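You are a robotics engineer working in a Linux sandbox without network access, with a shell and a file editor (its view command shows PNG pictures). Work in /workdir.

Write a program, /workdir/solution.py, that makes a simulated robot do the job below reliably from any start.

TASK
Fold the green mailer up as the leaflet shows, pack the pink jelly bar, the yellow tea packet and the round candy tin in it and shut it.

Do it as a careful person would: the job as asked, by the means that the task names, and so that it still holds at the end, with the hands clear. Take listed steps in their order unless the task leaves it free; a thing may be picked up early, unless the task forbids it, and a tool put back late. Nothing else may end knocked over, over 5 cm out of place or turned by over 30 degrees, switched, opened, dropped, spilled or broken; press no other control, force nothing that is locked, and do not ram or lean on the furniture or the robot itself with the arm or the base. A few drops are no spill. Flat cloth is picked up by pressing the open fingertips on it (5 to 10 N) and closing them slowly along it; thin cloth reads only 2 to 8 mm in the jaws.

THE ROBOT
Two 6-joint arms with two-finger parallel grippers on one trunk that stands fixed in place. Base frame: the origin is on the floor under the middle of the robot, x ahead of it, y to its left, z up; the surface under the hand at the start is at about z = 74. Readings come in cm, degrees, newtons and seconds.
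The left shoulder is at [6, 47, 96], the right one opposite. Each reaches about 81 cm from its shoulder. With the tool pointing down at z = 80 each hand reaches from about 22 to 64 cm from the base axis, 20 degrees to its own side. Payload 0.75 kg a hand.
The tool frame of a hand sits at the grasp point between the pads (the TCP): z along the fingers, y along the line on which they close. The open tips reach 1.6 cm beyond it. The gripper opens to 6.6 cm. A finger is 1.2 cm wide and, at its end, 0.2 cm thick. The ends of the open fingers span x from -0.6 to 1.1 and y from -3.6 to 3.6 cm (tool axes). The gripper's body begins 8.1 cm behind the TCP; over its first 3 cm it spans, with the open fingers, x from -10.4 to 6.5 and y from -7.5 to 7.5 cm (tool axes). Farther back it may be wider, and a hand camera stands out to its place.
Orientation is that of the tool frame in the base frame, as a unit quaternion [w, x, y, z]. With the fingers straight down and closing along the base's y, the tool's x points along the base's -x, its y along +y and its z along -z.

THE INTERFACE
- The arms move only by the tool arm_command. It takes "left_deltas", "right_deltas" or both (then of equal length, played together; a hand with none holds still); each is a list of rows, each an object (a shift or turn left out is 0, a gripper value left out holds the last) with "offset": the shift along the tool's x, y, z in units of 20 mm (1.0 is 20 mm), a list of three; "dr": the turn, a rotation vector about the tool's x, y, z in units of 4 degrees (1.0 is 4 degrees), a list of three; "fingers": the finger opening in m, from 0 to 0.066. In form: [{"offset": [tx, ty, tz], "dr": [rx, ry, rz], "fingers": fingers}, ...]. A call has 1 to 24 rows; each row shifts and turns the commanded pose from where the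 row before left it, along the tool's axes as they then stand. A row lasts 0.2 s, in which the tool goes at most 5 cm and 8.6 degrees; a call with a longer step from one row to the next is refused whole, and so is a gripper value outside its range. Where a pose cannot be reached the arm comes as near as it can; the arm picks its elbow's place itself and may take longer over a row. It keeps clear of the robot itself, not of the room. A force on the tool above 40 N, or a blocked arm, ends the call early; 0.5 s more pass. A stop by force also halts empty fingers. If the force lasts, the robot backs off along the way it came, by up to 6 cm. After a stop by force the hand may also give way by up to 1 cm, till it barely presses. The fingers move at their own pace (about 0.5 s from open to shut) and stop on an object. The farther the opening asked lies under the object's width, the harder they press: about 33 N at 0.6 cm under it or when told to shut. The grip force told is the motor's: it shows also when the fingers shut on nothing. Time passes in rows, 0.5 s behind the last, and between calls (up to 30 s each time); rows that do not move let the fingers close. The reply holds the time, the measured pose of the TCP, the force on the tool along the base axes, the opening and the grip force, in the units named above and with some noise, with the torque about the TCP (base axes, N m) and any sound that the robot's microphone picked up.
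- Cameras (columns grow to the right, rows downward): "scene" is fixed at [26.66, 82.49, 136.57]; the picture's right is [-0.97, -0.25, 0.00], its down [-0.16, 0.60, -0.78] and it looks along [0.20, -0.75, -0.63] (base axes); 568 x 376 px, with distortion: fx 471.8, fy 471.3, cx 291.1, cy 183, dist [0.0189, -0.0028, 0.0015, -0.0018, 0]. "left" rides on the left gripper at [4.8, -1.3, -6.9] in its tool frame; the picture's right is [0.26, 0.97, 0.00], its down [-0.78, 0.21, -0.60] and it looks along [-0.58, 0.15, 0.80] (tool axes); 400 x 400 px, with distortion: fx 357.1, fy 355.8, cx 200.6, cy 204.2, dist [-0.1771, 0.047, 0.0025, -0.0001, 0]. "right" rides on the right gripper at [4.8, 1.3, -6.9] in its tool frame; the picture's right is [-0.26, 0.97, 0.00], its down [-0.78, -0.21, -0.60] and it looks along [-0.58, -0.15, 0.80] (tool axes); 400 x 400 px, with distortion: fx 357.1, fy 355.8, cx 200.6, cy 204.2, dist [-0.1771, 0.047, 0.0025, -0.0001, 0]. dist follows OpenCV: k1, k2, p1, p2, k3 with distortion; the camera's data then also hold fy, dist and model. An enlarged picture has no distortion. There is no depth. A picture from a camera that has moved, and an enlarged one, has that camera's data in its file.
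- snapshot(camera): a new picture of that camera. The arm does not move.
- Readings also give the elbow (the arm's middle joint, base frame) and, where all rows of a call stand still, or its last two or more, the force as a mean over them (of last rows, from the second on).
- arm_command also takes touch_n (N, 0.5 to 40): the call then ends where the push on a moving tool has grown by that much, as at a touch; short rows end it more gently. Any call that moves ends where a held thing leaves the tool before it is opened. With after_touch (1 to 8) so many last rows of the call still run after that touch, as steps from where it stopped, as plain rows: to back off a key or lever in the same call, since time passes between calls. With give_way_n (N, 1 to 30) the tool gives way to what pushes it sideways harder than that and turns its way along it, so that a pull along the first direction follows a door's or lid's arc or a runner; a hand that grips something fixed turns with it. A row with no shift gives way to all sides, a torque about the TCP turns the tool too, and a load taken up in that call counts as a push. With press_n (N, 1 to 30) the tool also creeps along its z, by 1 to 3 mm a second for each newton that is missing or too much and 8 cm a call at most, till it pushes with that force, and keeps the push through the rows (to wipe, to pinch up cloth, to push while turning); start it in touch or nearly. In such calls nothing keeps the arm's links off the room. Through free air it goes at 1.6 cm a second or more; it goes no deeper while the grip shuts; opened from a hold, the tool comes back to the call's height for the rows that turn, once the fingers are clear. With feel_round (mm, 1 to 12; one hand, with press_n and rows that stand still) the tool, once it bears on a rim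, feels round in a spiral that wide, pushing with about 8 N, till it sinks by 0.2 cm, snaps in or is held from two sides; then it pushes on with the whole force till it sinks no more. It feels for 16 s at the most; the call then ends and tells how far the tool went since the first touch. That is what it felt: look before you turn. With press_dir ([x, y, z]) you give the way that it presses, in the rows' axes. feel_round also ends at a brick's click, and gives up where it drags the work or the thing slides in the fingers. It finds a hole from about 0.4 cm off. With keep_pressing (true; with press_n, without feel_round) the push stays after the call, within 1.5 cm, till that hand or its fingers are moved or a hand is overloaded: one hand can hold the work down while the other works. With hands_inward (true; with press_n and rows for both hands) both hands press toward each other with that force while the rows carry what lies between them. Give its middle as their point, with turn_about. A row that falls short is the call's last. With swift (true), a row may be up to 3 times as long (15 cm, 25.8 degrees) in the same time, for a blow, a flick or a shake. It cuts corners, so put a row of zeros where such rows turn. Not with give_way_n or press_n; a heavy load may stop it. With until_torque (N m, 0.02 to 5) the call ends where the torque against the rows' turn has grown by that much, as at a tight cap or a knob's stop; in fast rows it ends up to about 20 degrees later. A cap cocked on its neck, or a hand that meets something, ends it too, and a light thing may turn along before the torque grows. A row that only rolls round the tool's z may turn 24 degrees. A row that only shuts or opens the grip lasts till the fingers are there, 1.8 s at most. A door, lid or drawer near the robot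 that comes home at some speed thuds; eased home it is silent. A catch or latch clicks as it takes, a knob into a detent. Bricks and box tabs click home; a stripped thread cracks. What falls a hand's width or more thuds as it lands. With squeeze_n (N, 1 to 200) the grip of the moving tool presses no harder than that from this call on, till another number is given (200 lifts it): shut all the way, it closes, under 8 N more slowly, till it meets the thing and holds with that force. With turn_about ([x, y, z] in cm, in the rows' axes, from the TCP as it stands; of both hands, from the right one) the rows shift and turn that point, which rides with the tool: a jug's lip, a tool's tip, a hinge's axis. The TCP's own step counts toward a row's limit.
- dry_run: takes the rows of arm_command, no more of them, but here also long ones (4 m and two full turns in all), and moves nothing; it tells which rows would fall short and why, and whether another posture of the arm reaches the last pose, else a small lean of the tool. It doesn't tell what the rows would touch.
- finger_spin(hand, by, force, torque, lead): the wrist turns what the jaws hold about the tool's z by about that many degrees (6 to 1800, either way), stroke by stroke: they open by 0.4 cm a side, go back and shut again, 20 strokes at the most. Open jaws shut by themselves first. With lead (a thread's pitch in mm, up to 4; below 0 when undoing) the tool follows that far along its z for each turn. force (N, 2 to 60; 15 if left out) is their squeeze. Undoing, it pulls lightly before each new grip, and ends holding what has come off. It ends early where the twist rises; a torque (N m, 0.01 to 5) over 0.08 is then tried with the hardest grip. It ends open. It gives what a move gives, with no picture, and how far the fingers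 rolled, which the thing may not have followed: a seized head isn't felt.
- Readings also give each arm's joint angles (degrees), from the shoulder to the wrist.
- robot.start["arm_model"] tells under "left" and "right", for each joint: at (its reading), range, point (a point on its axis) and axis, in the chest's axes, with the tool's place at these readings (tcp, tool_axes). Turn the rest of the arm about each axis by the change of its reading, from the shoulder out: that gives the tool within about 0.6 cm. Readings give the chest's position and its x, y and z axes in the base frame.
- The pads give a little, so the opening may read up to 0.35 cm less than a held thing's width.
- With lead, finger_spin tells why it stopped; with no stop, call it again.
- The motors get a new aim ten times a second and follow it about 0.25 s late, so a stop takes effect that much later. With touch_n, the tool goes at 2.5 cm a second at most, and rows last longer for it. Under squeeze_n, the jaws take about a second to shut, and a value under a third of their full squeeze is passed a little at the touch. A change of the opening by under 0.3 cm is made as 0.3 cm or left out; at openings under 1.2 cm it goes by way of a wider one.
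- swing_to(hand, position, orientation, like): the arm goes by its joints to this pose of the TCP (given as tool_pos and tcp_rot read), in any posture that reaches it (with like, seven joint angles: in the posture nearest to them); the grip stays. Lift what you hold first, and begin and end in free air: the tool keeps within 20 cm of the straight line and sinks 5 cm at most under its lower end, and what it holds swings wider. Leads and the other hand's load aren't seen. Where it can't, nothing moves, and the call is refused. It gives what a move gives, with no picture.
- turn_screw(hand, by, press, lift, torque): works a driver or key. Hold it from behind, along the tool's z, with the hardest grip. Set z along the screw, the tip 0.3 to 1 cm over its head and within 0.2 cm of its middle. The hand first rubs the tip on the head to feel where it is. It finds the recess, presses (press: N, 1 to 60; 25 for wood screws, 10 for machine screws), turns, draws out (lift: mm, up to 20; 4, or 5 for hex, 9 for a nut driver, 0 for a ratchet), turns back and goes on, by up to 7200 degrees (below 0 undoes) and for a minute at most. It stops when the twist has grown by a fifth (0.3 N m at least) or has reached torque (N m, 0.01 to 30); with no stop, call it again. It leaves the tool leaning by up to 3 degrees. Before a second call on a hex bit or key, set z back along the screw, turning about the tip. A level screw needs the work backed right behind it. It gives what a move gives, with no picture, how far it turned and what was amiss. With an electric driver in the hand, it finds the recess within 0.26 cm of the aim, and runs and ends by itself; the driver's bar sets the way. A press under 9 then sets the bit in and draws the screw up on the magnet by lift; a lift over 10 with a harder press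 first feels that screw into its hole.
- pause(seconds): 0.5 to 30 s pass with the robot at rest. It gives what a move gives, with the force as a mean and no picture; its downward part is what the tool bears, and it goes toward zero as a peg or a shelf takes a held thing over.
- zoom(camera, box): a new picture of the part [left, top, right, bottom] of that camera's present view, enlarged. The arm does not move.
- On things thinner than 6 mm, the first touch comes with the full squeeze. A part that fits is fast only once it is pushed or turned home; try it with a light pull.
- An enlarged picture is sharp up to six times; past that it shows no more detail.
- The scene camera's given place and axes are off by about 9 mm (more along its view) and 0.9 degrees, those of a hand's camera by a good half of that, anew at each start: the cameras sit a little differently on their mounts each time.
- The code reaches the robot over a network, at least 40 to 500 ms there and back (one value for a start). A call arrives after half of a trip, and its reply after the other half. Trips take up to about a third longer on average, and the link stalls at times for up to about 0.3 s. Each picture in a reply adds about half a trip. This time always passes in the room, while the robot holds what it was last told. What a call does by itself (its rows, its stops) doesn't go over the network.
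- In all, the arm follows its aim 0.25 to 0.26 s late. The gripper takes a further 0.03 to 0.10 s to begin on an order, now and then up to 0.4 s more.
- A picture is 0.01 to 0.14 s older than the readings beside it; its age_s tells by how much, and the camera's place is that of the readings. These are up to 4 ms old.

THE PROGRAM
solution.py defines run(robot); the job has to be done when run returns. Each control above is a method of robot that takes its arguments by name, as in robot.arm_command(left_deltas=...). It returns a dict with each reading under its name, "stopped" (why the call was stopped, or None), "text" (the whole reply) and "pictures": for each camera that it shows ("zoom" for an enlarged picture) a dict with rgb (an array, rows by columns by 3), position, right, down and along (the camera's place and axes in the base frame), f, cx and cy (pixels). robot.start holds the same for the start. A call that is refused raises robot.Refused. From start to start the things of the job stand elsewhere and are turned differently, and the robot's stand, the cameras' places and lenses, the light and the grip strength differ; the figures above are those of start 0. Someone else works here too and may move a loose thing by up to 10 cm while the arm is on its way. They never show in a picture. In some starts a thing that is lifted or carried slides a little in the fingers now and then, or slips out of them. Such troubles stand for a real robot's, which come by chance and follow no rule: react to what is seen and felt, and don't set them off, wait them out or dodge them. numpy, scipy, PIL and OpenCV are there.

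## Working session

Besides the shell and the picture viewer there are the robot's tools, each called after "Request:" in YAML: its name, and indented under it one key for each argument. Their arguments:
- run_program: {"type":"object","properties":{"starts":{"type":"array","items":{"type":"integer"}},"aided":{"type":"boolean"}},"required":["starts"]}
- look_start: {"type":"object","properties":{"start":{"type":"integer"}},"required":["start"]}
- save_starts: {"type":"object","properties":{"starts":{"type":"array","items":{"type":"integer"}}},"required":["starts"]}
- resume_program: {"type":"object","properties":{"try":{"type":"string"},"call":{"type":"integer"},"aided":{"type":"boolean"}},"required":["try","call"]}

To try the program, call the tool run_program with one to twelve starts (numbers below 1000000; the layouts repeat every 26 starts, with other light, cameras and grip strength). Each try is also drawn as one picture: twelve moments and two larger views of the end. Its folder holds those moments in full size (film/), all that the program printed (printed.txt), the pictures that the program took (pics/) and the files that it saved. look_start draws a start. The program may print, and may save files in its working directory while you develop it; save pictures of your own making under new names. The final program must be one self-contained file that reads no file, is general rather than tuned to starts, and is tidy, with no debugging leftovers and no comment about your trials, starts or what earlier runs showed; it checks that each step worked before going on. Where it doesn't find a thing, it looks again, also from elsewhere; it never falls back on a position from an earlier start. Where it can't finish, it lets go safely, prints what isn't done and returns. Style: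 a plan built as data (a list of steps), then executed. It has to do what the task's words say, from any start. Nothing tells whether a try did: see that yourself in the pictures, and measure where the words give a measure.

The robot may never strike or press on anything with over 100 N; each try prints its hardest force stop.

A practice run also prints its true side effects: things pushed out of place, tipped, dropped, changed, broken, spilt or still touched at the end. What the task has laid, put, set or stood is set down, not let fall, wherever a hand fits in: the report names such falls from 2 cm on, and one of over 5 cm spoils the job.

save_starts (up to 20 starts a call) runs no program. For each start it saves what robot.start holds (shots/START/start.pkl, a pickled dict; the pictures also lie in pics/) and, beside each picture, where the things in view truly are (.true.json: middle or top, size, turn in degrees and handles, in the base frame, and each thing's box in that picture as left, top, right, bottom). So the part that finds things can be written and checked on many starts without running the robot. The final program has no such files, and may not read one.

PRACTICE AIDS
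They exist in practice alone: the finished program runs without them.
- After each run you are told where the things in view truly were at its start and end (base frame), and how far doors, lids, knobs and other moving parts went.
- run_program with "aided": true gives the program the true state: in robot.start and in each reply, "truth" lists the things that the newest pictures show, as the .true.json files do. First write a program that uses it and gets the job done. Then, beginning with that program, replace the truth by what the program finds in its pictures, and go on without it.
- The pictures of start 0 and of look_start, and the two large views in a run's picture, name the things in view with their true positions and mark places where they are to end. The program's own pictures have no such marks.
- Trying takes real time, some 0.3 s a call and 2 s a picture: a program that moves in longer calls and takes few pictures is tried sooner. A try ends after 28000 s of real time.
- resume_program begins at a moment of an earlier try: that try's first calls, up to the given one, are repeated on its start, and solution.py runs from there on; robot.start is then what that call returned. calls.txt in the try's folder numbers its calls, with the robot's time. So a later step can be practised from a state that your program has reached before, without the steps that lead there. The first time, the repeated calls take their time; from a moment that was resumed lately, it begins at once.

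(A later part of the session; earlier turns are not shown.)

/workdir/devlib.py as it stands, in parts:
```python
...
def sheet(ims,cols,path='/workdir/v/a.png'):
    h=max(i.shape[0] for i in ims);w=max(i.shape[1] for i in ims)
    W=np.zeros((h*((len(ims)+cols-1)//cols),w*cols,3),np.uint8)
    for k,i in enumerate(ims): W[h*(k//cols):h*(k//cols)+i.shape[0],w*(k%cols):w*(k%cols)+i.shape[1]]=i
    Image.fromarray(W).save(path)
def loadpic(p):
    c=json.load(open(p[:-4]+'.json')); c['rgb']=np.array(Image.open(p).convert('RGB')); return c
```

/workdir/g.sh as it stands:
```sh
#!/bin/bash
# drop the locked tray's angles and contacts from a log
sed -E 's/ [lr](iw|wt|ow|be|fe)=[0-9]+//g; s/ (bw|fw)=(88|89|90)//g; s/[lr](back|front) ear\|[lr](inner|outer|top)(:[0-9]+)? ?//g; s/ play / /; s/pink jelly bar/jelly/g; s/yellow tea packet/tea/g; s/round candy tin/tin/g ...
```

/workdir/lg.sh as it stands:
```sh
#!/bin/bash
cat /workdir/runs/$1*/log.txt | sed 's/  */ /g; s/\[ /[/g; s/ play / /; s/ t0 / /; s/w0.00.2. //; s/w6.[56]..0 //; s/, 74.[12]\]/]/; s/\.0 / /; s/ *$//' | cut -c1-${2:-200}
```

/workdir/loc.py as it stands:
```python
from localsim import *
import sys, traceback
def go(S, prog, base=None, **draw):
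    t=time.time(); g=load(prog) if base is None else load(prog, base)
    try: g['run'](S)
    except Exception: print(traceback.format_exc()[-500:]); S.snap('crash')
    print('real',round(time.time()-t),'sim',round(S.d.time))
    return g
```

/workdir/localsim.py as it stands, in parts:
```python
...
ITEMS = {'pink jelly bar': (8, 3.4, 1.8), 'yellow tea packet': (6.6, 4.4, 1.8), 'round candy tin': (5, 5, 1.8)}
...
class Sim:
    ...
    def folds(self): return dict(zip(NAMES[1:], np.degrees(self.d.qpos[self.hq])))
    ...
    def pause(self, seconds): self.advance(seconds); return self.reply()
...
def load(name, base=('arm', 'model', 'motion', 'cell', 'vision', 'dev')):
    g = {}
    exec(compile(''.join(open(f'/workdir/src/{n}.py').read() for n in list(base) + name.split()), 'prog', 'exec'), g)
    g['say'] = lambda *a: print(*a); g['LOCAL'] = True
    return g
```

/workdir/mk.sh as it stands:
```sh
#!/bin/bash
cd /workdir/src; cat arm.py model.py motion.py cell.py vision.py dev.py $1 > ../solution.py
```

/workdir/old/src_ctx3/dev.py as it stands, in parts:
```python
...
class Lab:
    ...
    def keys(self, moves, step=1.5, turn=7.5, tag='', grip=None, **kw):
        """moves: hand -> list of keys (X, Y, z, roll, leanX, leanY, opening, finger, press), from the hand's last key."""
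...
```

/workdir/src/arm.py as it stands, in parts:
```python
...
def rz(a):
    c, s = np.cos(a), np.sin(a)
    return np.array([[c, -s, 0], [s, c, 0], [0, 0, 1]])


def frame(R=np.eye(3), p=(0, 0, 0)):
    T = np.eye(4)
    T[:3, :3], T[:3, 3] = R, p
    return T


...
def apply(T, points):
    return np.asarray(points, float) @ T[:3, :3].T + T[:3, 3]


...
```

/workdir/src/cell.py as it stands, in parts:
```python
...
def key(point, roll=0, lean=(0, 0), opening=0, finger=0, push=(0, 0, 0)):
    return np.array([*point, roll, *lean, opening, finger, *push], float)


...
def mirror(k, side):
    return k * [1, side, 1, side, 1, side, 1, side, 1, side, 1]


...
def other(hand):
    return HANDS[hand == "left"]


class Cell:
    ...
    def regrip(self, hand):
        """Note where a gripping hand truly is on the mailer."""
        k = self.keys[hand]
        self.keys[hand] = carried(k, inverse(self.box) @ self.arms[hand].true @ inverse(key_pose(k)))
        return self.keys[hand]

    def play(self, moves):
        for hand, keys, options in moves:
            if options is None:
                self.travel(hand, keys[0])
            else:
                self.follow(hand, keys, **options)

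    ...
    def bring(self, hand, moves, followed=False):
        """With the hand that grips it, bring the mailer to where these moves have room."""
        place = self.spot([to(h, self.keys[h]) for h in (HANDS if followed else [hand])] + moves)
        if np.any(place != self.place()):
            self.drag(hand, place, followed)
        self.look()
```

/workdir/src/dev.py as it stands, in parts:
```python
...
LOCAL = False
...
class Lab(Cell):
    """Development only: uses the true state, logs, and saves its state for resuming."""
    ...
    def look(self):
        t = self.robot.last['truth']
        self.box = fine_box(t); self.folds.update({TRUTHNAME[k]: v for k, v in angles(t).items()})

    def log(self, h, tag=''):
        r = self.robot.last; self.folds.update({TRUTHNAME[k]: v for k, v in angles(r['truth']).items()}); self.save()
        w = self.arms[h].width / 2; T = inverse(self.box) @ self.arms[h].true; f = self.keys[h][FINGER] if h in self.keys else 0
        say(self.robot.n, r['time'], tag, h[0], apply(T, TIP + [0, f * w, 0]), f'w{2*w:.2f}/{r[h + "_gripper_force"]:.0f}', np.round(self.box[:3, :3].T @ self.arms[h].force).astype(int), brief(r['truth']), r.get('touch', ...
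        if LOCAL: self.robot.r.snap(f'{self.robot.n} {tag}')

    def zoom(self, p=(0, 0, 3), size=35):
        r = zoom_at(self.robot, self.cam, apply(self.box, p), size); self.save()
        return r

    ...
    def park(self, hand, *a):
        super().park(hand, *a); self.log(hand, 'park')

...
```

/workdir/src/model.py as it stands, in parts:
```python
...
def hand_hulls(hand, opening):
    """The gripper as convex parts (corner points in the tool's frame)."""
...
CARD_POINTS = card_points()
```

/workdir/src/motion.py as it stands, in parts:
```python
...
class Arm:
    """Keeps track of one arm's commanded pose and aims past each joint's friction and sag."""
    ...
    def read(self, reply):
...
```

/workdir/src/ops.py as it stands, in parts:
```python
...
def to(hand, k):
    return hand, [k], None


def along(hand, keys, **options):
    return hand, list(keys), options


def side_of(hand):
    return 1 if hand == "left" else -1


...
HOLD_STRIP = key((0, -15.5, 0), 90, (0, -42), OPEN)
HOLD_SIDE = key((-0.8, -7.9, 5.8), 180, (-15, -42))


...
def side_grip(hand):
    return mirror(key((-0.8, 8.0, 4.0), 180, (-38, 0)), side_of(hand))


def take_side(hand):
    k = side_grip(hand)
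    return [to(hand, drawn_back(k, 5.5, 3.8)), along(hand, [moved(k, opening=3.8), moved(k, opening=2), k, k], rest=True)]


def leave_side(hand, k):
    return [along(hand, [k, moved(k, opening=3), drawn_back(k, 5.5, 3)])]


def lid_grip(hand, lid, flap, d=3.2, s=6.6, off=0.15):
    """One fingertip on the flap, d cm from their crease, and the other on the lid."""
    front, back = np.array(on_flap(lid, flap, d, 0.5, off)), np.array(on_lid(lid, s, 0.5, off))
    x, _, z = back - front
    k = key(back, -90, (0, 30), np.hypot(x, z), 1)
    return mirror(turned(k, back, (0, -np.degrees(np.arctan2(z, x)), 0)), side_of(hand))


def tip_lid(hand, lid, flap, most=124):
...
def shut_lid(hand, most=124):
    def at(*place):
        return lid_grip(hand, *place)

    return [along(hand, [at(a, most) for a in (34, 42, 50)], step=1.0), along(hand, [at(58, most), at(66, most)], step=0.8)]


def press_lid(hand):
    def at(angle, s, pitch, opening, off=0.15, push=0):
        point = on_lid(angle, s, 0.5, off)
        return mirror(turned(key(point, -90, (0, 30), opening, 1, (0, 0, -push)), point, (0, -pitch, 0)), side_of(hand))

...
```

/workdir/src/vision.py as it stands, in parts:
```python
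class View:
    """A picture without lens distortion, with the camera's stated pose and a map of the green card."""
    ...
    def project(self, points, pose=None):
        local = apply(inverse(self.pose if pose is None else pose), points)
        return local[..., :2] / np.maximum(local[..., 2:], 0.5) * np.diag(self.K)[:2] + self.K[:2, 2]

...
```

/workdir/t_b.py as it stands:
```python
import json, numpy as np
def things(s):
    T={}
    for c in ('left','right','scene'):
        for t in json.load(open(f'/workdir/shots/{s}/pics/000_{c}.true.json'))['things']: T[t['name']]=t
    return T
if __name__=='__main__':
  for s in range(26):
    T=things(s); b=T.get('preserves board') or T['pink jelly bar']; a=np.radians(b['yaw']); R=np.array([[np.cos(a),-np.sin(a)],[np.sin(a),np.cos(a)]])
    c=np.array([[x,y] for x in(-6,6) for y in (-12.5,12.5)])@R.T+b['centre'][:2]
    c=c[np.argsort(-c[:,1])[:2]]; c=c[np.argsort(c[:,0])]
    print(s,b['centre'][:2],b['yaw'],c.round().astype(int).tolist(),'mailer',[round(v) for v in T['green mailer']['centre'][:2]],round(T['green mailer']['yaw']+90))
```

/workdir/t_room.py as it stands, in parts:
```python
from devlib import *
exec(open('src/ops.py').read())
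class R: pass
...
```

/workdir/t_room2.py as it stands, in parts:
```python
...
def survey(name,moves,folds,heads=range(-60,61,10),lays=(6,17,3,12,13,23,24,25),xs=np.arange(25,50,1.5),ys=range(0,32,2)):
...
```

```bash
cd /workdir; cat > t_r4.py <<'E'
from t_room2 import *
L={'front':89,'back':89,'lid':-14,'flap':57}
for s in ('left','right'): L.update({s+' front ear':90,s+' back ear':90,s+' outer':90,s+' top':90,s+' inner':90,s+' wing':93})
for hand in ('left','right'):
    o=other(hand)
    base=tip_lid(hand,-14,57)+shut_lid(hand)+press_lid(hand)+take_side(o)+leave_side(o,side_grip(o))
    survey(hand+' plain',base,L,heads=range(-100,101,10),lays=(6,17,12))
    for roll,lean in ((180,(20,-45)),(90,(26,-35)),(130,(26,-35)),(0,(30,-25)),(90,(35,-15))):
        k=mirror(key((5.6,-2,3.5),roll,lean),side_of(hand))
        survey(f'{hand} {roll} {lean}',base+[to(o,k)],L,heads=range(-100,101,10),lays=(6,17,12))
E
python t_r4.py
```

```text
left plain 6:4.3[43,6,60] | 17:2.6[38,10,70] | 12:3.2[44,12,40]
left 180 (20, -45) 6:-0.1[35,4,10][left-reach,right-roll,right-body] | 17:-0.1[35,6,10][card-board,left-pitch,right-reach,right-body] | 12:-0.4[35,6,10][card-board,right-reach,right-body]
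left 90 (26, -35) 6:-1.0[34,0,10][left-reach,right-body] | 17:-1.8[34,2,10][card-board] | 12:-2.0[35,2,10][card-board,left-reach,right-reach]
left 130 (26, -35) 6:-0.7[32,0,20][left-body,right-reach,right-body] | 17:-1.8[34,2,10][card-board] | 12:-2.0[34,4,10][card-board,right-reach]
left 0 (30, -25) 6:-2.5[32,0,10][right-body] | 17:-2.9[32,0,10][card-board,right-body] | 12:-2.5[32,0,10][card-board,right-body]
left 90 (35, -15) 
right plain 6:2.6[37,0,-30] | 17:1.4[35,10,-30][left-pitch,left-body,right-reach,right-body] | 12:1.6[35,8,-30]
right 180 (20, -45) 6:0.6[35,12,-30][left-roll,left-pitch,right-reach] | 17:0.6[35,12,-30][left-roll,left-pitch,right-reach] | 12:0.6[35,12,-30][left-roll,left-pitch,right-reach]
right 90 (26, -35) 6:0.6[35,12,-30][left-reach,left-pitch,right-reach] | 17:0.6[35,12,-30][left-reach,left-pitch,right-reach] | 12:0.6[35,12,-30][left-reach,left-pitch,right-reach]
right 130 (26, -35) 6:0.6[35,10,-30][left-reach] | 17:0.6[35,10,-30][left-reach] | 12:0.6[35,10,-30][left-reach]
right 0 (30, -25) 6:0.1[34,12,-30][left-body,right-body] | 17:0.1[34,12,-30][left-body,right-body] | 12:0.1[34,12,-30][left-body,right-body]
right 90 (35, -15) 6:0.1[34,14,-30][left-reach,left-body,right-reach,right-body] | 17:0.1[34,14,-30][left-reach,left-body,right-reach,right-body] | 12:0.1[34,14,-30][left-reach,left-body,right-reach,right-body]
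```

```bash
cd /workdir; python - <<'E'
s=open('src/ops.py').read()
s=s.replace("HOLD_SIDE = key((-0.8, -7.9, 5.8), 180, (-15, -42))\n","")
s=s.replace("k = key(back, -90, (0, 30), np.hypot(x, z), 1)","k = key(back, -90, (0, 20), np.hypot(x, z), 1)").replace("key(point, -90, (0, 30), opening, 1, (0, 0, -push))","key(point, -90, (0, 20), opening, 1, (0, 0, -push))")
open('src/ops.py','w').write(s)
E
cat > src/x_27.py <<'E'
def run(robot):
    c = Lab(robot, 6, ('055_start6', 269)); c.look()
    if LOCAL: c.play(take_side('right')); c.look(); c.regrip('right')
    c.folds.update({'lid': -14, 'flap': 57, 'left wing': 93, 'right wing': 93})
    lid = c.folds['lid']
    M = tip_lid('left', lid, 57); S = shut_lid('left'); P = press_lid('left')
    c.bring('right', M + S + P + leave_side('right', c.keys['right']))
    c.play(M); c.look(); c.play(leave_side('right', c.keys['right'])); c.park('right'); c.look()
    for a in (34, 42, 50, 58, 66):
        c.play([along('left', [lid_grip('left', a, 124)], step=0.8)])
    c.zoom(); c.look()
    c.play(P[:1]); c.zoom(); c.play(P[1:])
    c.park('left'); c.zoom()
    r = c.robot.pause(seconds=5); c.log('left')
E
./mk.sh "ops.py x_27.py"
```

```text
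(no output)
```

Request:
resume_program:
  try: "055_start6"
  call: 269
  aided: true

```text
start 6: the program ran to its end; ended at 754 s after 22 calls; force stops 0; side effects: none; picture: runs/056_start6/film.png
truly, at the start (base frame, cm): green mailer middle [32.1, 3.1, 74.1], turned -98.0 degrees; pink jelly bar middle [38.9, -23.8, 75.8], turned -78.0 degrees; green mailer inside top [32.5, 3.0, 74.3], turned -98.0 degrees; yellow tea packet middle [46.3, -22.3, 75.8], turned -78.0 degrees; round candy tin middle [30.6, -25.5, 75.8], turned -78.0 degrees; preserves board middle [38.3, -24.0, 74.4], turned -78.0 degrees; green mailer back wall middle [40.1, 2.0, 74.1], turned to -0.0 degrees (shut 90.0, open 0.0); green mailer left back ear middle [41.3, 12.1, 74.1], turned to 0.0 degrees (shut 90.0, open 0.0); green mailer front wall middle [24.2, 4.2, 74.1], turned to -0.0 degrees (shut 90.0, open 0.0); green mailer left outer wall middle [33.6, 14.2, 74.1], turned to -0.0 degrees (shut 90.0, open 0.0); green mailer right inner wall middle [29.7, -14.4, 74.1], turned to -0.0 degrees (shut 90.0, open 0.0); green mailer right back ear middle [38.5, -8.1, 74.1], turned to 0.0 degrees (shut 90.0, open 0.0); green mailer right outer wall middle [30.6, -8.1, 74.1], turned to -0.0 degrees (shut 90.0, open 0.0); green mailer lid middle [47.9, 0.9, 74.1], turned to -0.0 degrees (shut 90.0, open 0.0); green mailer left wall top middle [34.1, 17.4, 74.1], turned to -0.0 degrees (shut 90.0, open 0.0); green mailer left front ear middle [25.7, 14.3, 74.1], turned to -0.0 degrees (shut 90.0, open 0.0)
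truly, at the end (base frame, cm): green mailer middle [42.9, 7.4, 74.1], turned -52.0 degrees; pink jelly bar middle [41.0, 10.8, 75.2], turned -158.0 degrees; round candy tin middle [43.9, 8.4, 77.0], turned -143.0 degrees; preserves board middle [38.3, -24.0, 74.4], turned -78.0 degrees; green mailer right wall top middle [47.9, 1.1, 80.0], turned to 81.7 degrees (shut 90.0, open 0.0); green mailer front wall middle [38.8, 4.2, 77.0], turned to 89.2 degrees (shut 90.0, open 0.0); green mailer tuck flap middle [39.1, 4.4, 77.0], turned to 88.2 degrees (shut 90.0, open 0.0); green mailer right outer wall middle [48.1, 0.9, 77.1], turned to 89.6 degrees (shut 90.0, open 0.0); green mailer right inner wall middle [47.6, 1.4, 77.2], turned to 97.5 degrees (shut 90.0, open 0.0); green mailer right lid wing middle [47.4, 1.9, 77.6], turned to 92.7 degrees (shut 90.0, open 0.0); green mailer left wall top middle [37.9, 13.7, 80.0], turned to 77.7 degrees (shut 90.0, open 0.0); green mailer left outer wall middle [37.7, 14.0, 77.1], turned to 89.6 degrees (shut 90.0, open 0.0)
truly, parts that move: green mailer back wall turns from 90 (shut) to 0 (open) degrees: -0 at the start, -0 to 91.3 on the way, 91.2 at the end; green mailer left back ear turns from 90 (shut) to 0 (open) degrees: 0 at the start, 0 to 0 on the way, 0 at the end; green mailer front wall turns from 90 (shut) to 0 (open) degrees: -0 at the start, -0 to 89.6 on the way, 89.2 at the end; green mailer left outer wall turns from 90 (shut) to 0 (open) degrees: -0 at the start, -0 to 90.4 on the way, 89.6 at the end; green mailer right inner wall turns from 90 (shut) to 0 (open) degrees: -0 at the start, -0 to 98.3 on the way, 97.5 at the end; green mailer right back ear turns from 90 (shut) to 0 (open) degrees: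 0 at the start, 0 to 90 on the way, 89.5 at the end; green mailer right outer wall turns from 90 (shut) to 0 (open) degrees: -0 at the start, -0 to 90.4 on the way, 89.6 at the end; green mailer lid turns from 90 (shut) to 0 (open) degrees: -0 at the start, -14.8 to 91.5 on the way, 91.3 at the end
```

```bash
cd /workdir; ./lg.sh 056 300 | ./g.sh | cut -c1-150
```

```text
spot [43. 7.5 40. ] {}
270 707.1 dragged r [-0.53 -8.03 4.03] w0.84/28 [2 -1 0] [43.2, 7.3] -51 l=-14 rlw=93 tf=56
272 713 to l [8.39 0.53 13.1 ] w5.56/0 [-10 14 2] [43.2, 7.3] -51.0 llw=93 l=-14 rlw=93 tf=56
273 715.3 l [3.63 0.47 12.83] w4.83/0 [8 -16 0] [43.2, 7.3] -51 bw=91 llw=93 l=18 rlw=93 tf=78
274 717.6 l [2.3 0.36 12.56] w3.30/2 [1 -11 -1] [43.2, 7.3] -51 bw=91 llw=93 l=23 rlw=93 tf=122
275 720.1 r [-3.98 -7.91 7.96] w3.04/0 [16 3 -7] [43.2, 7.3] -51 bw=91 llw=93 l=22 rlw=93 tf=121
278 729.7 park r [-35.25 -19.57 24.35] [11 -1 3] [43.1, 7.4] -51 bw=91 llw=93 l=22 rlw=93 tf=121
279 730.8 l [1.53 0.35 12.09] w3.34/2 [0 -3 10] [43.1, 7.4] -51 bw=91 llw=93 l=30 rlw=93 tf=123
280 731.9 l [0.72 0.35 11.41] w3.32/2 [-1 -1 7] [43.1, 7.4] -51 bw=91 llw=93 l=39 rlw=93 tf=124
281 733 l [0. 0.32 10.72] w3.34/3 [-1 -3 7] [43.1, 7.4] -51.0 bw=91 llw=93 l=47 rlw=93 tf=123
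282 734.2 l [-0.58 0.35 9.96] w3.34/2 [1 11 5] [43.2, 7.4] -51 bw=91 llw=93 l=56 rlw=93 tf=124
283 735.3 l [-0.96 0.37 9.14] w3.36/3 [4 13 6] [43.2, 7.5] -52 bw=91 llw=93 l=64 rlw=93 tf=123
285 737.4 l [-0.92 0.56 8.13] w5.04/1 [1 -14 -3] [43.3, 7.8] -52 bw=91 llw=93 l=72 rlw=93 tf=103
287 740.1 l [-1.77 0.73 6.03] w5.56/0 [1 -7 18] [42.9, 7.4] -52 bw=91 llw=93 l=92 rlw=93 tf=88
288 742.2 l [-1.77 0.71 9.51] w5.61/0 [-1 0 -8] [42.9, 7.4] -52 bw=91 llw=93 l=91 rlw=93 tf=88
289 747.6 park l [14.44 49.47 20.2 ] [7 -2 0] [42.9, 7.4] -52 rlw=93 tf=88
291 753.6 l [14.44 49.47 20.2 ] [7 -2 0] [42.9, 7.4] -52 rlw=93 tf=88
```

```bash
cd /workdir; grep -n -i "sound\|click\|thud" runs/056_start6/text.txt | head; ls runs/056_start6/pics runs/056_start6/film
```

```text
runs/056_start6/film:
00_460s.png
01_487s.png
02_517s.png
03_517s.png
04_545s.png
05_576s.png
06_610s.png
07_646s.png
08_681s.png
09_681s.png
10_718s.png
11_754s.png

runs/056_start6/pics:
348_zoom.json
348_zoom.png
350_zoom.json
350_zoom.png
354_zoom.json
354_zoom.png
```

View /workdir/runs/056_start6/film.png

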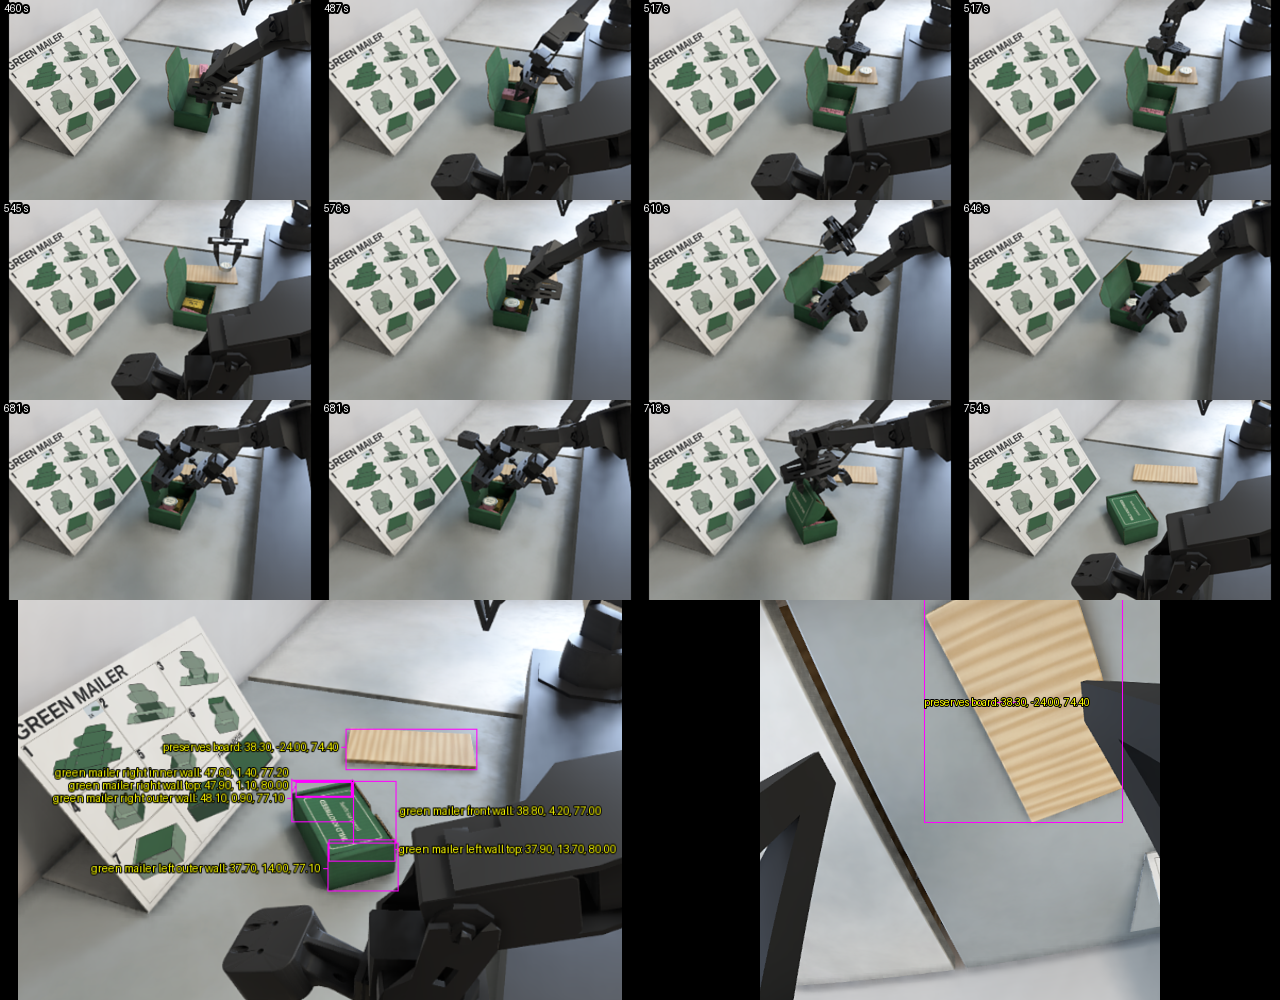

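```bash
cd /workdir; cat t_b.py | head -20; cat devlib.py; cat t_top.py; python - <<'E'
import sys; sys.path.insert(0,'/workdir')
from t_b import things
from localsim import *
import collections
for lay in range(26):
    t=things(lay); m=t['green mailer']
    B=frame(rz(np.radians(m['yaw']+90)),m['centre']); x=apply(B,np.vstack(list(CARD_POINTS.values())))[:,0]
    print(lay,m['centre'],m['yaw']+90,round(x.min()),round(x.max()),[(k,v['centre']) for k,v in t.items() if 'mailer' not in k and k not in ITEMS and 'board' not in k and 'centre' in v])
E
```

```text
import json, numpy as np
def things(s):
    T={}
    for c in ('left','right','scene'):
        for t in json.load(open(f'/workdir/shots/{s}/pics/000_{c}.true.json'))['things']: T[t['name']]=t
    return T
if __name__=='__main__':
  for s in range(26):
    T=things(s); b=T.get('preserves board') or T['pink jelly bar']; a=np.radians(b['yaw']); R=np.array([[np.cos(a),-np.sin(a)],[np.sin(a),np.cos(a)]])
    c=np.array([[x,y] for x in(-6,6) for y in (-12.5,12.5)])@R.T+b['centre'][:2]
    c=c[np.argsort(-c[:,1])[:2]]; c=c[np.argsort(c[:,0])]
    print(s,b['centre'][:2],b['yaw'],c.round().astype(int).tolist(),'mailer',[round(v) for v in T['green mailer']['centre'][:2]],round(T['green mailer']['yaw']+90))
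import sys,pickle,json,glob
import numpy as np
np.set_printoptions(precision=2,suppress=True,linewidth=170)
src=''.join(open(f'/workdir/src/{n}.py').read() for n in ['arm','model','motion','cell','vision','dev'])
exec(src)
from PIL import Image, ImageDraw
def fine_box(truth):
    B=truth_box(truth); P=[];Q=[]
    ref={'back wall':(5.15,0),'front wall':(-5.15,0),'lid':(10.95,0)}
    for n,s in(('left',1),('right',-1)):
        ref.update({n+' outer wall':(0,s*8.33),n+' wall top':(0,s*14.13),n+' inner wall':(0,s*14.79),n+' back ear':(8.13,s*8),n+' front ear':(-8.13,s*8)})
    for t in truth:
        if t['name'][13:] in ref: P.append(ref[t['name'][13:]]);Q.append(t['pivot'][:2])
    P=np.array(P);Q=np.array(Q);p=P-P.mean(0);q=Q-Q.mean(0)
    a=np.arctan2((p[:,0]*q[:,1]-p[:,1]*q[:,0]).sum(),(p*q).sum())
    return frame(rz(a),[*(Q.mean(0)-rz(a)[:2,:2]@P.mean(0)),74])
def overlay(view,frames,match=None,s=1):
    im=cv2.resize(view.rgb,None,fx=s,fy=s,interpolation=cv2.INTER_CUBIC).copy()
    if match is None: match=match_edges(view,frames,3)
    T=np.array([frames[n] for n in NAMES])[EDGE_PANEL]
    above = np.einsum("ni,ni->n", T[:, :3, 2], view.pose[:3,3] - T[:, :3, 3]) > CARD / 2
    px=view.project(np.einsum('nij,nj->ni',T,np.c_[EDGE_POINT,np.where(above,CARD,0),np.ones(len(T))])[:,:3])
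    for k in match[4]:
        cv2.circle(im,tuple(np.round((px[k]+.5)*s-.5).astype(int)),1,(255,0,0) if k in match[0] else (0,0,255),-1)
    return im
def sheet(ims,cols,path='/workdir/v/a.png'):
    h=max(i.shape[0] for i in ims);w=max(i.shape[1] for i in ims)
    W=np.zeros((h*((len(ims)+cols-1)//cols),w*cols,3),np.uint8)
    for k,i in enumerate(ims): W[h*(k//cols):h*(k//cols)+i.shape[0],w*(k%cols):w*(k%cols)+i.shape[1]]=i
    Image.fromarray(W).save(path)
def loadpic(p):
    c=json.load(open(p[:-4]+'.json')); c['rgb']=np.array(Image.open(p).convert('RGB')); return c
from devlib import *
import rect
ims=[]
for s in range(26):
    c=rect.load(f'shots/{s}/pics/000_scene.png')
    im=rect.rect(c,(0,0),0,(12,88),(-30,55),2.9,74.0).copy()
    for x in range(20,88,10):
        cv2.line(im,(int((x-12)*2.9),0),(int((x-12)*2.9),6),(255,0,0),1)
    cv2.line(im,(int((60-12)*2.9),0),(int((60-12)*2.9),300),(255,255,0),1)
    cv2.line(im,(int((17.8-12)*2.9),0),(int((17.8-12)*2.9),300),(255,0,0),1)
    cv2.putText(im,str(s),(20,20),0,0.6,(255,0,0),2)
    ims.append(im)
sheet(ims,7)
0 [44.8, 21.1, 74.1] 12.0 33 71 []
1 [32.7, 6.1, 74.1] -9.0 21 59 []
2 [36.0, 23.0, 74.1] 5.0 25 62 []
3 [37.0, 21.5, 74.1] 11.0 25 63 []
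4 [38.6, 15.4, 74.1] 12.0 26 65 []
5 [33.8, 18.4, 74.1] 31.0 20 59 []
6 [32.1, 3.1, 74.1] -8.0 20 58 []
7 [38.7, 10.1, 74.1] 33.0 24 63 []
8 [39.0, 9.5, 74.1] 17.0 26 65 []
9 [32.5, 19.3, 74.1] 6.0 21 59 []
10 [30.9, 19.2, 74.1] -10.0 19 57 []
11 [36.6, 8.9, 74.1] 6.0 25 63 []
12 [32.1, 24.5, 74.1] -4.0 21 58 []
13 [33.6, 23.8, 74.1] -39.0 17 57 []
14 [36.7, 11.2, 74.1] 9.0 25 63 []
15 [30.5, 4.7, 74.1] -10.0 18 57 []
16 [27.4, 8.4, 74.1] 30.0 13 52 []
17 [32.2, 21.2, 74.1] 27.0 18 58 []
18 [36.3, 14.2, 74.1] -10.0 24 63 []
19 [34.7, 3.8, 74.1] 23.0 21 60 []
20 [28.5, 10.2, 74.1] 1.0 18 54 []
21 [38.9, 12.0, 74.1] 23.0 25 65 []
22 [29.1, 9.3, 74.1] -32.0 15 54 []
23 [33.1, 18.1, 74.1] -17.0 20 59 []
24 [43.2, 17.4, 74.1] 10.0 31 69 []
25 [42.3, 19.7, 74.1] -5.0 31 68 []
```

```bash
cd /workdir; python t_top.py; cat t_cal2.py; cat src/x_cal.py
```

```text
from devlib import *
from scipy.optimize import least_squares
res=pickle.load(open('v/cal.pkl','rb'))
for run in ['006_start6','006_start1']:
  log=pickle.load(open(f'runs/{run}/log.pkl','rb'))
  for h in HANDS:
    K=Kinematics(h,log[0][2])
    D=[(e[1],e[2],e[3],View(e[5]).stated,P) for r,e,P,B,f in res if r==run and e[0]==h and f>0.3]
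    mount=[inverse(d[2])@d[3] for d in D]
    def grav(q):
        el,wr,T=K.links(q); rad=rz(q[0])[:,0]
        hand=wr+T[:3,2]*8
        t4=np.cross(hand-wr,-UP)@(rz(q[0])@ry(q[1]+q[2]-np.pi/2)@rx(q[3])[:,1])
        t3=np.cross(hand-wr,-UP)@(rz(q[0])@ry(q[1]+q[2]-np.pi/2)[:,0])
        return np.array([0,(wr-K.shoulder)@rad/45-1,(wr-el)@rad/28-1,t3/8,t4/8,0])
    for mode in ['off','off+base','off+grav','off+sign','off+way','all']:
        def f(x,raw=False):
            out=[]
            for (q,way,pose,st,P),M in zip(D,mount):
                g=grav(q)
                qq=q+x[:6]+x[15:21]*g+x[21:27]*way+x[27:33]*np.tanh(g*8)*[0,0,0,1,1,0]
                T=K.pose(qq)@inverse(K.pose(q))@pose
                T[:3,3]+=x[12:15]
                C=T@nudged(M,x[6:12])
                tipc=inverse(M)@np.r_[TIP,1]
                out.append(np.r_[((C@tipc)-(P@tipc))[:3],np.degrees(rotvec(C[:3,:3]@P[:3,:3].T))])
            out=np.array(out)
            if raw: return out
            sd=np.r_[[.06]*6,[.4]*3,[.01]*3,[1 if mode in('off+base','all') else 1e-4]*3,[.02 if mode in('off+grav','all') else 1e-6]*6,[.01 if mode in('off+way','all') else 1e-6]*6,[.02 if mode in('off+sign','all') else 1e-6]*6]
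            return np.r_[(out/[.07,.07,.07,.25,.25,.25]).ravel(),x/sd]
        r=least_squares(f,np.zeros(33),x_scale=0.01); x=r.x
        print(run[-1],h[0],mode.ljust(8),'rms',np.sqrt((f(x,True)**2).mean(0)),'dq',np.degrees(x[:6]).round(1),'mnt',x[6:9].round(2),np.degrees(x[9:12]).round(1),x[12:15] if 'base' in mode or mode=='all' else '',np.degrees(x[15:21]).round(1) if mode in('off+grav','all') else '',np.degrees(x[21:27]).round(1) if mode in('off+way','all') else '',np.degrees(x[30:32]).round(1) if mode in('off+sign','all') else '')


def run(robot):
    np.set_printoptions(precision=2, suppress=True, linewidth=160)
    A = Arms(robot)
    B = truth_box(robot.start['truth'])
    rng = np.random.default_rng(int(abs(B[0, 3] * 10)))
    park = {'left': frame(tool_axes(0), [30, 35, 98]), 'right': frame(tool_axes(0), [30, -35, 98])}
    for h in HANDS:
        A.swing(h, park[h])
    log = [('start', robot.start['truth'], {k: v for k, v in robot.start.items() if k != 'pictures'})]
    for h, s in (('left', 1), ('right', -1)):
        arm = A[h]
        n = 0
        while n < 16:
            roll = np.degrees(arm.q[0]) * 0 - s * 55 + rng.uniform(-125, 125)
            R = B[:3, :3] @ tool_axes(roll, rng.uniform(-25, 25, 2) + [0, s * 12])
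            cam_dir = R @ np.array([-0.58, 0, 0.8])
            look = apply(B, [rng.uniform(-6, 12), rng.uniform(-10, 10), 0])
            p = look - cam_dir * rng.uniform(19, 28) - R @ np.array([4.8, 0, -6.9])
            T = frame(R, p)
            q = arm.kin.solve(T)
            if q is None or cam_dir[2] > -0.7 or p[2] < 80 or q[4] < 0.3 or q[4] > 2.0 or abs(q[5]) > 2.5 or abs(q[3]) > 1.2 or p[0] > 45 or p[0] < 20:
                continue
            n += 1
            N = int(np.abs(q - arm.q).max() / np.radians(6)) + 2
            path = [arm.kin.pose(arm.q + (q - arm.q) * (k + 1) / N) for k in range(N)]
            for P in path[:-1]:
                P[2, 3] = max(P[2, 3], 80)
            if any(arm.kin.solve(P) is None for P in path):
                continue
            A.play({h: path}, {h: [6.6, 0, 3][n % 3]}, free=True)
            e1 = np.degrees(q - arm.q); d1 = T[:3, 3] - arm.pose[:3, 3]
            A.play({h: [T]}, free=True)
            print(h, d1, e1, '|', T[:3, 3] - arm.pose[:3, 3], np.degrees(q - arm.q))
            r = robot.snapshot(camera=h)
            log.append((h, arm.q.copy(), arm.way.copy(), arm.pose.copy(), arm.width, r['pictures'][h]))
        print(np.degrees(arm.trim))
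        up = arm.pose.copy(); up[2, 3] += 5
        A.play({h: line(arm.pose, up)})
        A.swing(h, park[h])
    r = robot.snapshot(camera='scene')
    log.append(('scene', r['pictures']['scene']))
    pickle.dump(log, open('log.pkl', 'wb'))
```

View /workdir/v/a.png

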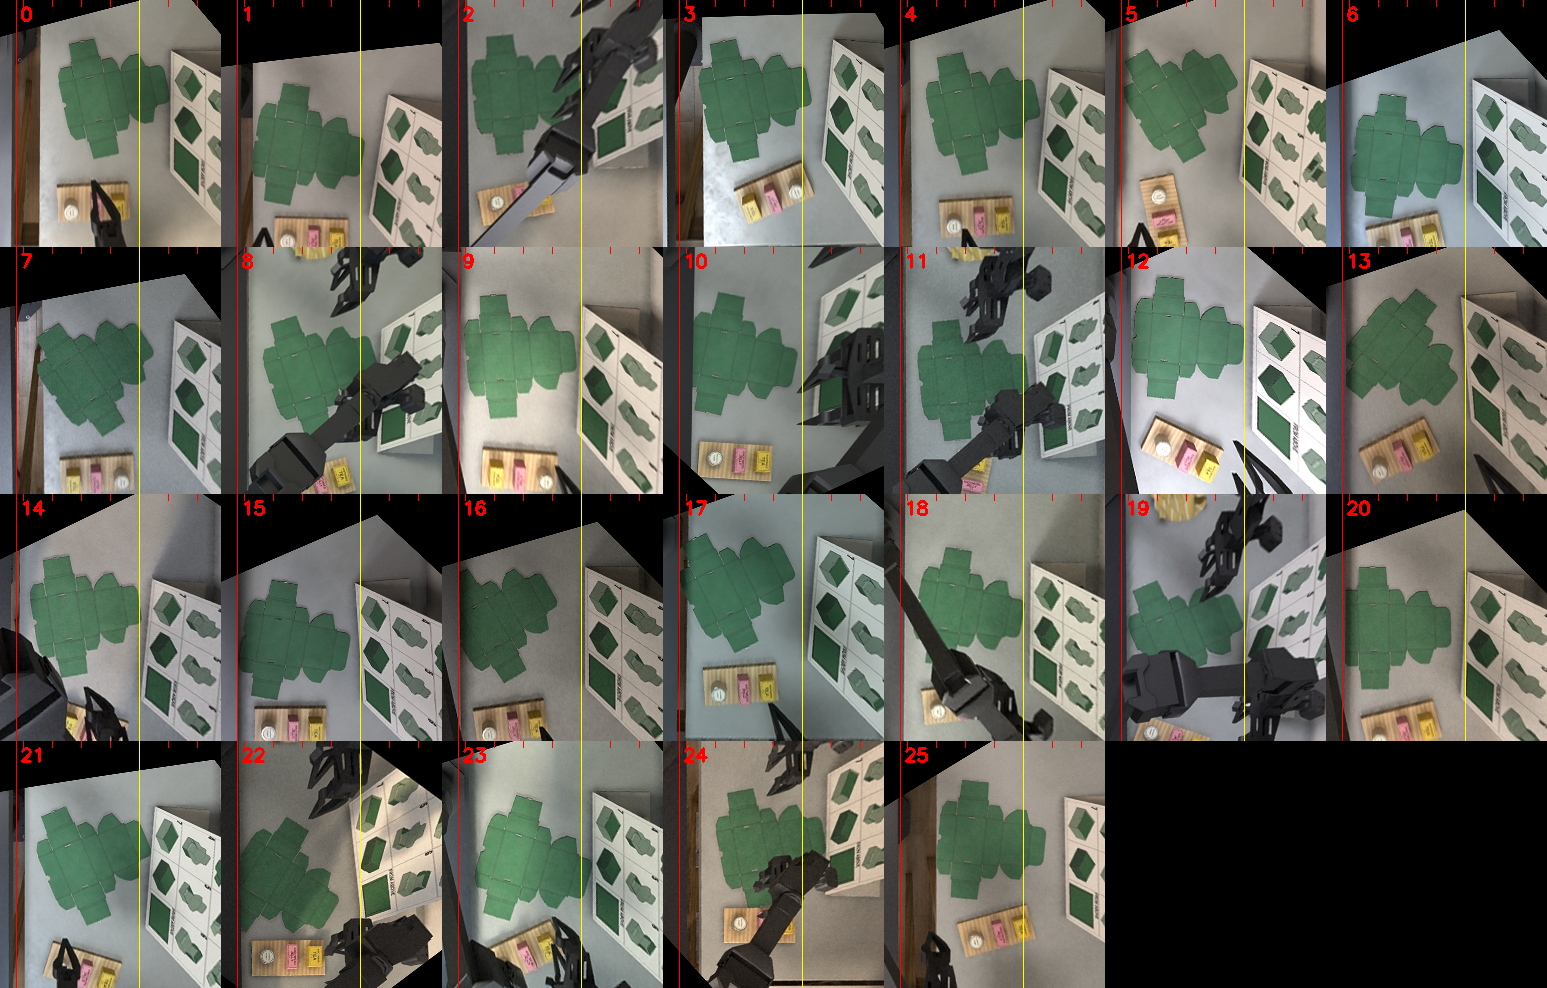

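```bash
cd /workdir; cat t_cal.py; python t_cal2.py 2>&1 | cut -c1-230; cat src/x_10.py | head -14
```

```text
from devlib import *
ims=[];res=[]
for run in ['006_start6','006_start1']:
    log=pickle.load(open(f'runs/{run}/log.pkl','rb'))
    B=fine_box(log[0][1]); F=panel_frames({},B)
    for e in log[1:-1]:
        h,q,way,pose,width,pic=e
        v=View(pic)
        if width<1: continue
        def setp(x): 
            return nudged(pose,x)@inverse(pose)@v.stated
        best=None
        for trial in range(1):
            def matcher(x,reach):
                v.pose=setp(x); return match_edges(v,F,reach)
            x,C=refine(np.zeros(6),[.6]*3+[.06]*3,lambda x,m:edge_errors(v,setp(x),F,m),matcher,[30,24,16,10,6,4,3,3])
            m=matcher(x,3); err=edge_errors(v,v.pose,F,m)
        print(run[-1],h[0],np.degrees(q).round(0),'tcp',x[:3],'rot(tool)',np.degrees(pose[:3,:3].T@x[3:]).round(1),'sd',np.sqrt(np.diag(C))[:3].max().round(2),len(m[0]),len(m[4]),err.std().round(2))
        ims.append(overlay(v,F,m)); res.append((run,e,v.pose,B,len(m[0])/len(m[4])))
sheet(ims[:6]+ims[11:17],4)
pickle.dump(res,open('v/cal.pkl','wb'))
6 l off      rms [0.08 0.1  0.06 0.23 0.22 0.12] dq [-0.2 -0.6  0.6  0.3 -0.2  1.9] mnt [-0.51  0.29  0.41] [-0.4 -0.   0. ]    
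6 l off+base rms [0.09 0.09 0.06 0.21 0.22 0.1 ] dq [-0.2 -0.4  0.3  0.3 -0.1  1.9] mnt [-0.5   0.28  0.34] [-0.4 -0.   0. ] [-0.12  0.04 -0.1 ]   
6 l off+grav rms [0.08 0.1  0.06 0.22 0.21 0.1 ] dq [-0.2 -0.6  0.7  0.2 -0.2  1.9] mnt [-0.5   0.28  0.42] [-0.4  0.   0. ]  [-0.   0.1  0.5  0.2  0.3  0. ]  
6 l off+sign rms [0.08 0.1  0.06 0.23 0.22 0.11] dq [-0.2 -0.6  0.6  0.3 -0.2  1.9] mnt [-0.51  0.29  0.41] [-0.4 -0.   0. ]    [ 0. -0.]
6 l off+way  rms [0.07 0.08 0.06 0.28 0.24 0.11] dq [-0.2 -0.6  0.7  0.3 -0.3  1.9] mnt [-0.5   0.28  0.39] [-0.4  0.1  0. ]   [-0.  -0.  -0.  -0.1 -0.1 -0.1] 
6 l all      rms [0.07 0.08 0.06 0.26 0.24 0.09] dq [-0.1 -0.6  0.6  0.3 -0.1  2. ] mnt [-0.48  0.28  0.31] [-0.4  0.1  0. ] [-0.09 -0.04 -0.17] [ 0.   0.1  0.3  0.1  0.2 -0. ] [-0.  -0.  -0.  -0.1 -0.1 -0. ] [-0.  -0.1]
6 r off      rms [0.16 0.2  0.1  0.41 0.76 0.33] dq [-0.1 -0.3  0.4  1.  -0.6  2.3] mnt [-0.94  0.01  1.09] [-0.2 -0.6  0. ]    
6 r off+base rms [0.16 0.19 0.12 0.44 0.65 0.28] dq [-0.7  0.2  0.   1.1 -0.8  1.8] mnt [-0.98 -0.02  1.14] [-0.1 -0.5  0. ] [-0.54  0.12  0.33]   
6 r off+grav rms [0.16 0.2  0.12 0.44 0.64 0.31] dq [-0.1 -0.6  0.7  0.9 -0.8  2.4] mnt [-0.95 -0.02  1.15] [-0.2 -0.5  0. ]  [ 0.  -0.   1.2  0.2  0.6  0. ]  
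6 r off+sign rms [0.16 0.19 0.11 0.46 0.72 0.33] dq [-0.1 -0.4  0.4  1.  -0.6  2.4] mnt [-0.94 -0.    1.15] [-0.2 -0.5  0. ]    [0.  0.2]
6 r off+way  rms [0.14 0.2  0.1  0.41 0.69 0.37] dq [-0.1 -0.4  0.3  0.9 -0.4  2.5] mnt [-0.99  0.02  1.17] [-0.2 -0.7  0. ]   [ 0.  -0.1 -0.  -0.2 -0.1  0. ] 
6 r all      rms [0.14 0.17 0.11 0.47 0.57 0.3 ] dq [-0.6  0.1  0.1  1.  -0.8  2. ] mnt [-1.02 -0.01  1.31] [-0.2 -0.5  0. ] [-0.49  0.08  0.49] [ 0.  -0.2  0.3  1.2 -0.6 -0. ] [ 0.  -0.1  0.  -0.1 -0.   0. ] [-0.3  0.3]
1 l off      rms [0.09 0.18 0.11 0.39 0.27 0.08] dq [-0.2  0.8 -1.1  0.7  1.4 -2. ] mnt [-0.05  0.05 -0.27] [-0.1  0.  -0.1]    
1 l off+base rms [0.08 0.16 0.07 0.38 0.29 0.1 ] dq [-0.4 -0.  -0.8  0.7  1.9 -2.2] mnt [-0.   0.  -0.6] [-0.1 -0.1 -0.1] [ 0.22 -0.15 -0.82]   
1 l off+grav rms [0.08 0.14 0.07 0.41 0.29 0.13] dq [-0.3  1.  -0.9  0.8  1.1 -1.9] mnt [-0.    0.02 -0.46] [-0.1 -0.  -0.1]  [ 0.  -1.4  2.2 -0.5  0.3  0. ]  
1 l off+sign rms [0.08 0.17 0.1  0.42 0.32 0.09] dq [-0.2  0.7 -1.1  0.8  1.4 -2. ] mnt [-0.06  0.05 -0.24] [-0.1  0.  -0.1]    [-0.1  0.1]
1 l off+way  rms [0.09 0.16 0.11 0.39 0.26 0.12] dq [-0.3  0.9 -1.1  0.7  1.2 -2. ] mnt [-0.03  0.05 -0.36] [-0.1  0.  -0.1]   [-0.1  0.   0.   0.   0.1  0.1] 
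1 l all      rms [0.07 0.09 0.03 0.39 0.29 0.18] dq [-0.5  0.3 -0.1  0.9  1.1 -2.1] mnt [ 0.04 -0.02 -0.84] [-0.1 -0.2 -0.1] [ 0.32 -0.14 -0.63] [ 0.  -1.2  2.7 -0.3 -0.3  0. ] [-0.1  0.  -0.   0.1  0.1  0.2] [-0.3  0.1]
1 r off      rms [0.1  0.11 0.15 0.47 0.4  0.11] dq [-1.6 -0.3  0.1  4.8  0.5  2.3] mnt [ 0.09 -0.06  0.24] [-0.5  0.1  0.1]    
1 r off+base rms [0.1  0.1  0.14 0.48 0.41 0.16] dq [-1.7 -0.5 -0.1  4.8  0.8  2.3] mnt [ 0.14 -0.07 -0.  ] [-0.4  0.1  0.1] [-0.03  0.05 -0.52]   
1 r off+grav rms [0.09 0.1  0.14 0.48 0.38 0.11] dq [-1.6 -0.2  0.2  4.7  0.3  2.4] mnt [ 0.13 -0.07  0.17] [-0.5  0.2  0.1]  [-0.  -0.7  1.4  0.2  0.4  0. ]  
1 r off+sign rms [0.1  0.11 0.14 0.47 0.39 0.13] dq [-1.6 -0.4  0.1  4.8  0.4  2.3] mnt [ 0.09 -0.06  0.28] [-0.4  0.1  0.1]    [0.1 0.1]
1 r off+way  rms [0.09 0.11 0.14 0.46 0.41 0.13] dq [-1.6 -0.4  0.2  4.8  0.4  2.4] mnt [ 0.08 -0.05  0.28] [-0.5  0.1  0.1]   [ 0.   0.  -0.  -0.1 -0.1  0. ] 
1 r all      rms [0.08 0.1  0.14 0.47 0.37 0.12] dq [-1.7 -0.8  0.5  4.7  0.6  2.3] mnt [ 0.15 -0.09 -0.09] [-0.5  0.1  0.1] [ 0.02  0.24 -0.63] [-0.  -0.4  1.5 -0.6 -0.3  0. ] [ 0.   0.1 -0.  -0.1 -0.1  0. ] [0.1 0.1]
def front_key(angle, out=0.0, push=0, down=0, y=-6.3, drift=0.3):
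    radial = np.array([-cos(angle), 0, sin(angle)])
    k = set_on(key((-5.15 + drift * min(angle / 30, 1), y, 0), 90, (-3, -28), OPEN, 1), 0)
    return moved(k, (5.9 + out) * radial, -radial * push - UP * down)


def crease_front():
    def at(radius, angle, back, opening):
        return key(on_wall(-1, radius, angle, -5), 90, (back, -36), opening, 1)

    return [to('right', at(7, 12, -3, OPEN)),
            along('right', [at(5.4, 14, -3, OPEN), at(4.6, 32, -8, OPEN), at(4.2, 55, -10, OPEN), at(4.2, 90, -8, 5)], step=1.2),
            *[along('right', [at(4.4, a, -6, 3.5) for a in angles_], step=1.2) for angles_ in ((104, 119, 134, 149), (157, 164), (168, 173))],
            along('right', [at(4.7, 130, -6, 3.5), at(5.2, 95, -6, 3.5), at(8, 80, -6, 3.5)], step=2)]
```

```bash
cd /workdir; cat > t_f1.py <<'E'
from devlib import *
ims=[]
for s,h in ((0,'left'),(0,'right'),(6,'left'),(6,'right'),(1,'left'),(10,'right')):
    p=loadpic(f'shots/{s}/pics/000_{h}.png'); st=pickle.load(open(f'shots/{s}/start.pkl','rb')); v=View(st['pictures'][h])
    a=Arm(h,st); im=cv2.resize(v.rgb,None,fx=1.25,fy=1.25)
    for hull in hand_hulls(h,a.width)[:2]:
        px=v.project(apply(a.pose,hull))
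        for k,u in enumerate(px[:8]): cv2.circle(im,tuple(((u+.5)*1.25).astype(int)),2,(255,0,0) if k<4 else (0,255,255),-1)
    ims.append(im)
sheet(ims,3)
print(st['pictures'][h].keys())
E
python t_f1.py
```

```text
dict_keys(['position', 'right', 'down', 'along', 'f', 'cx', 'cy', 'fy', 'dist', 'model', 'age_s', 'rgb'])
```

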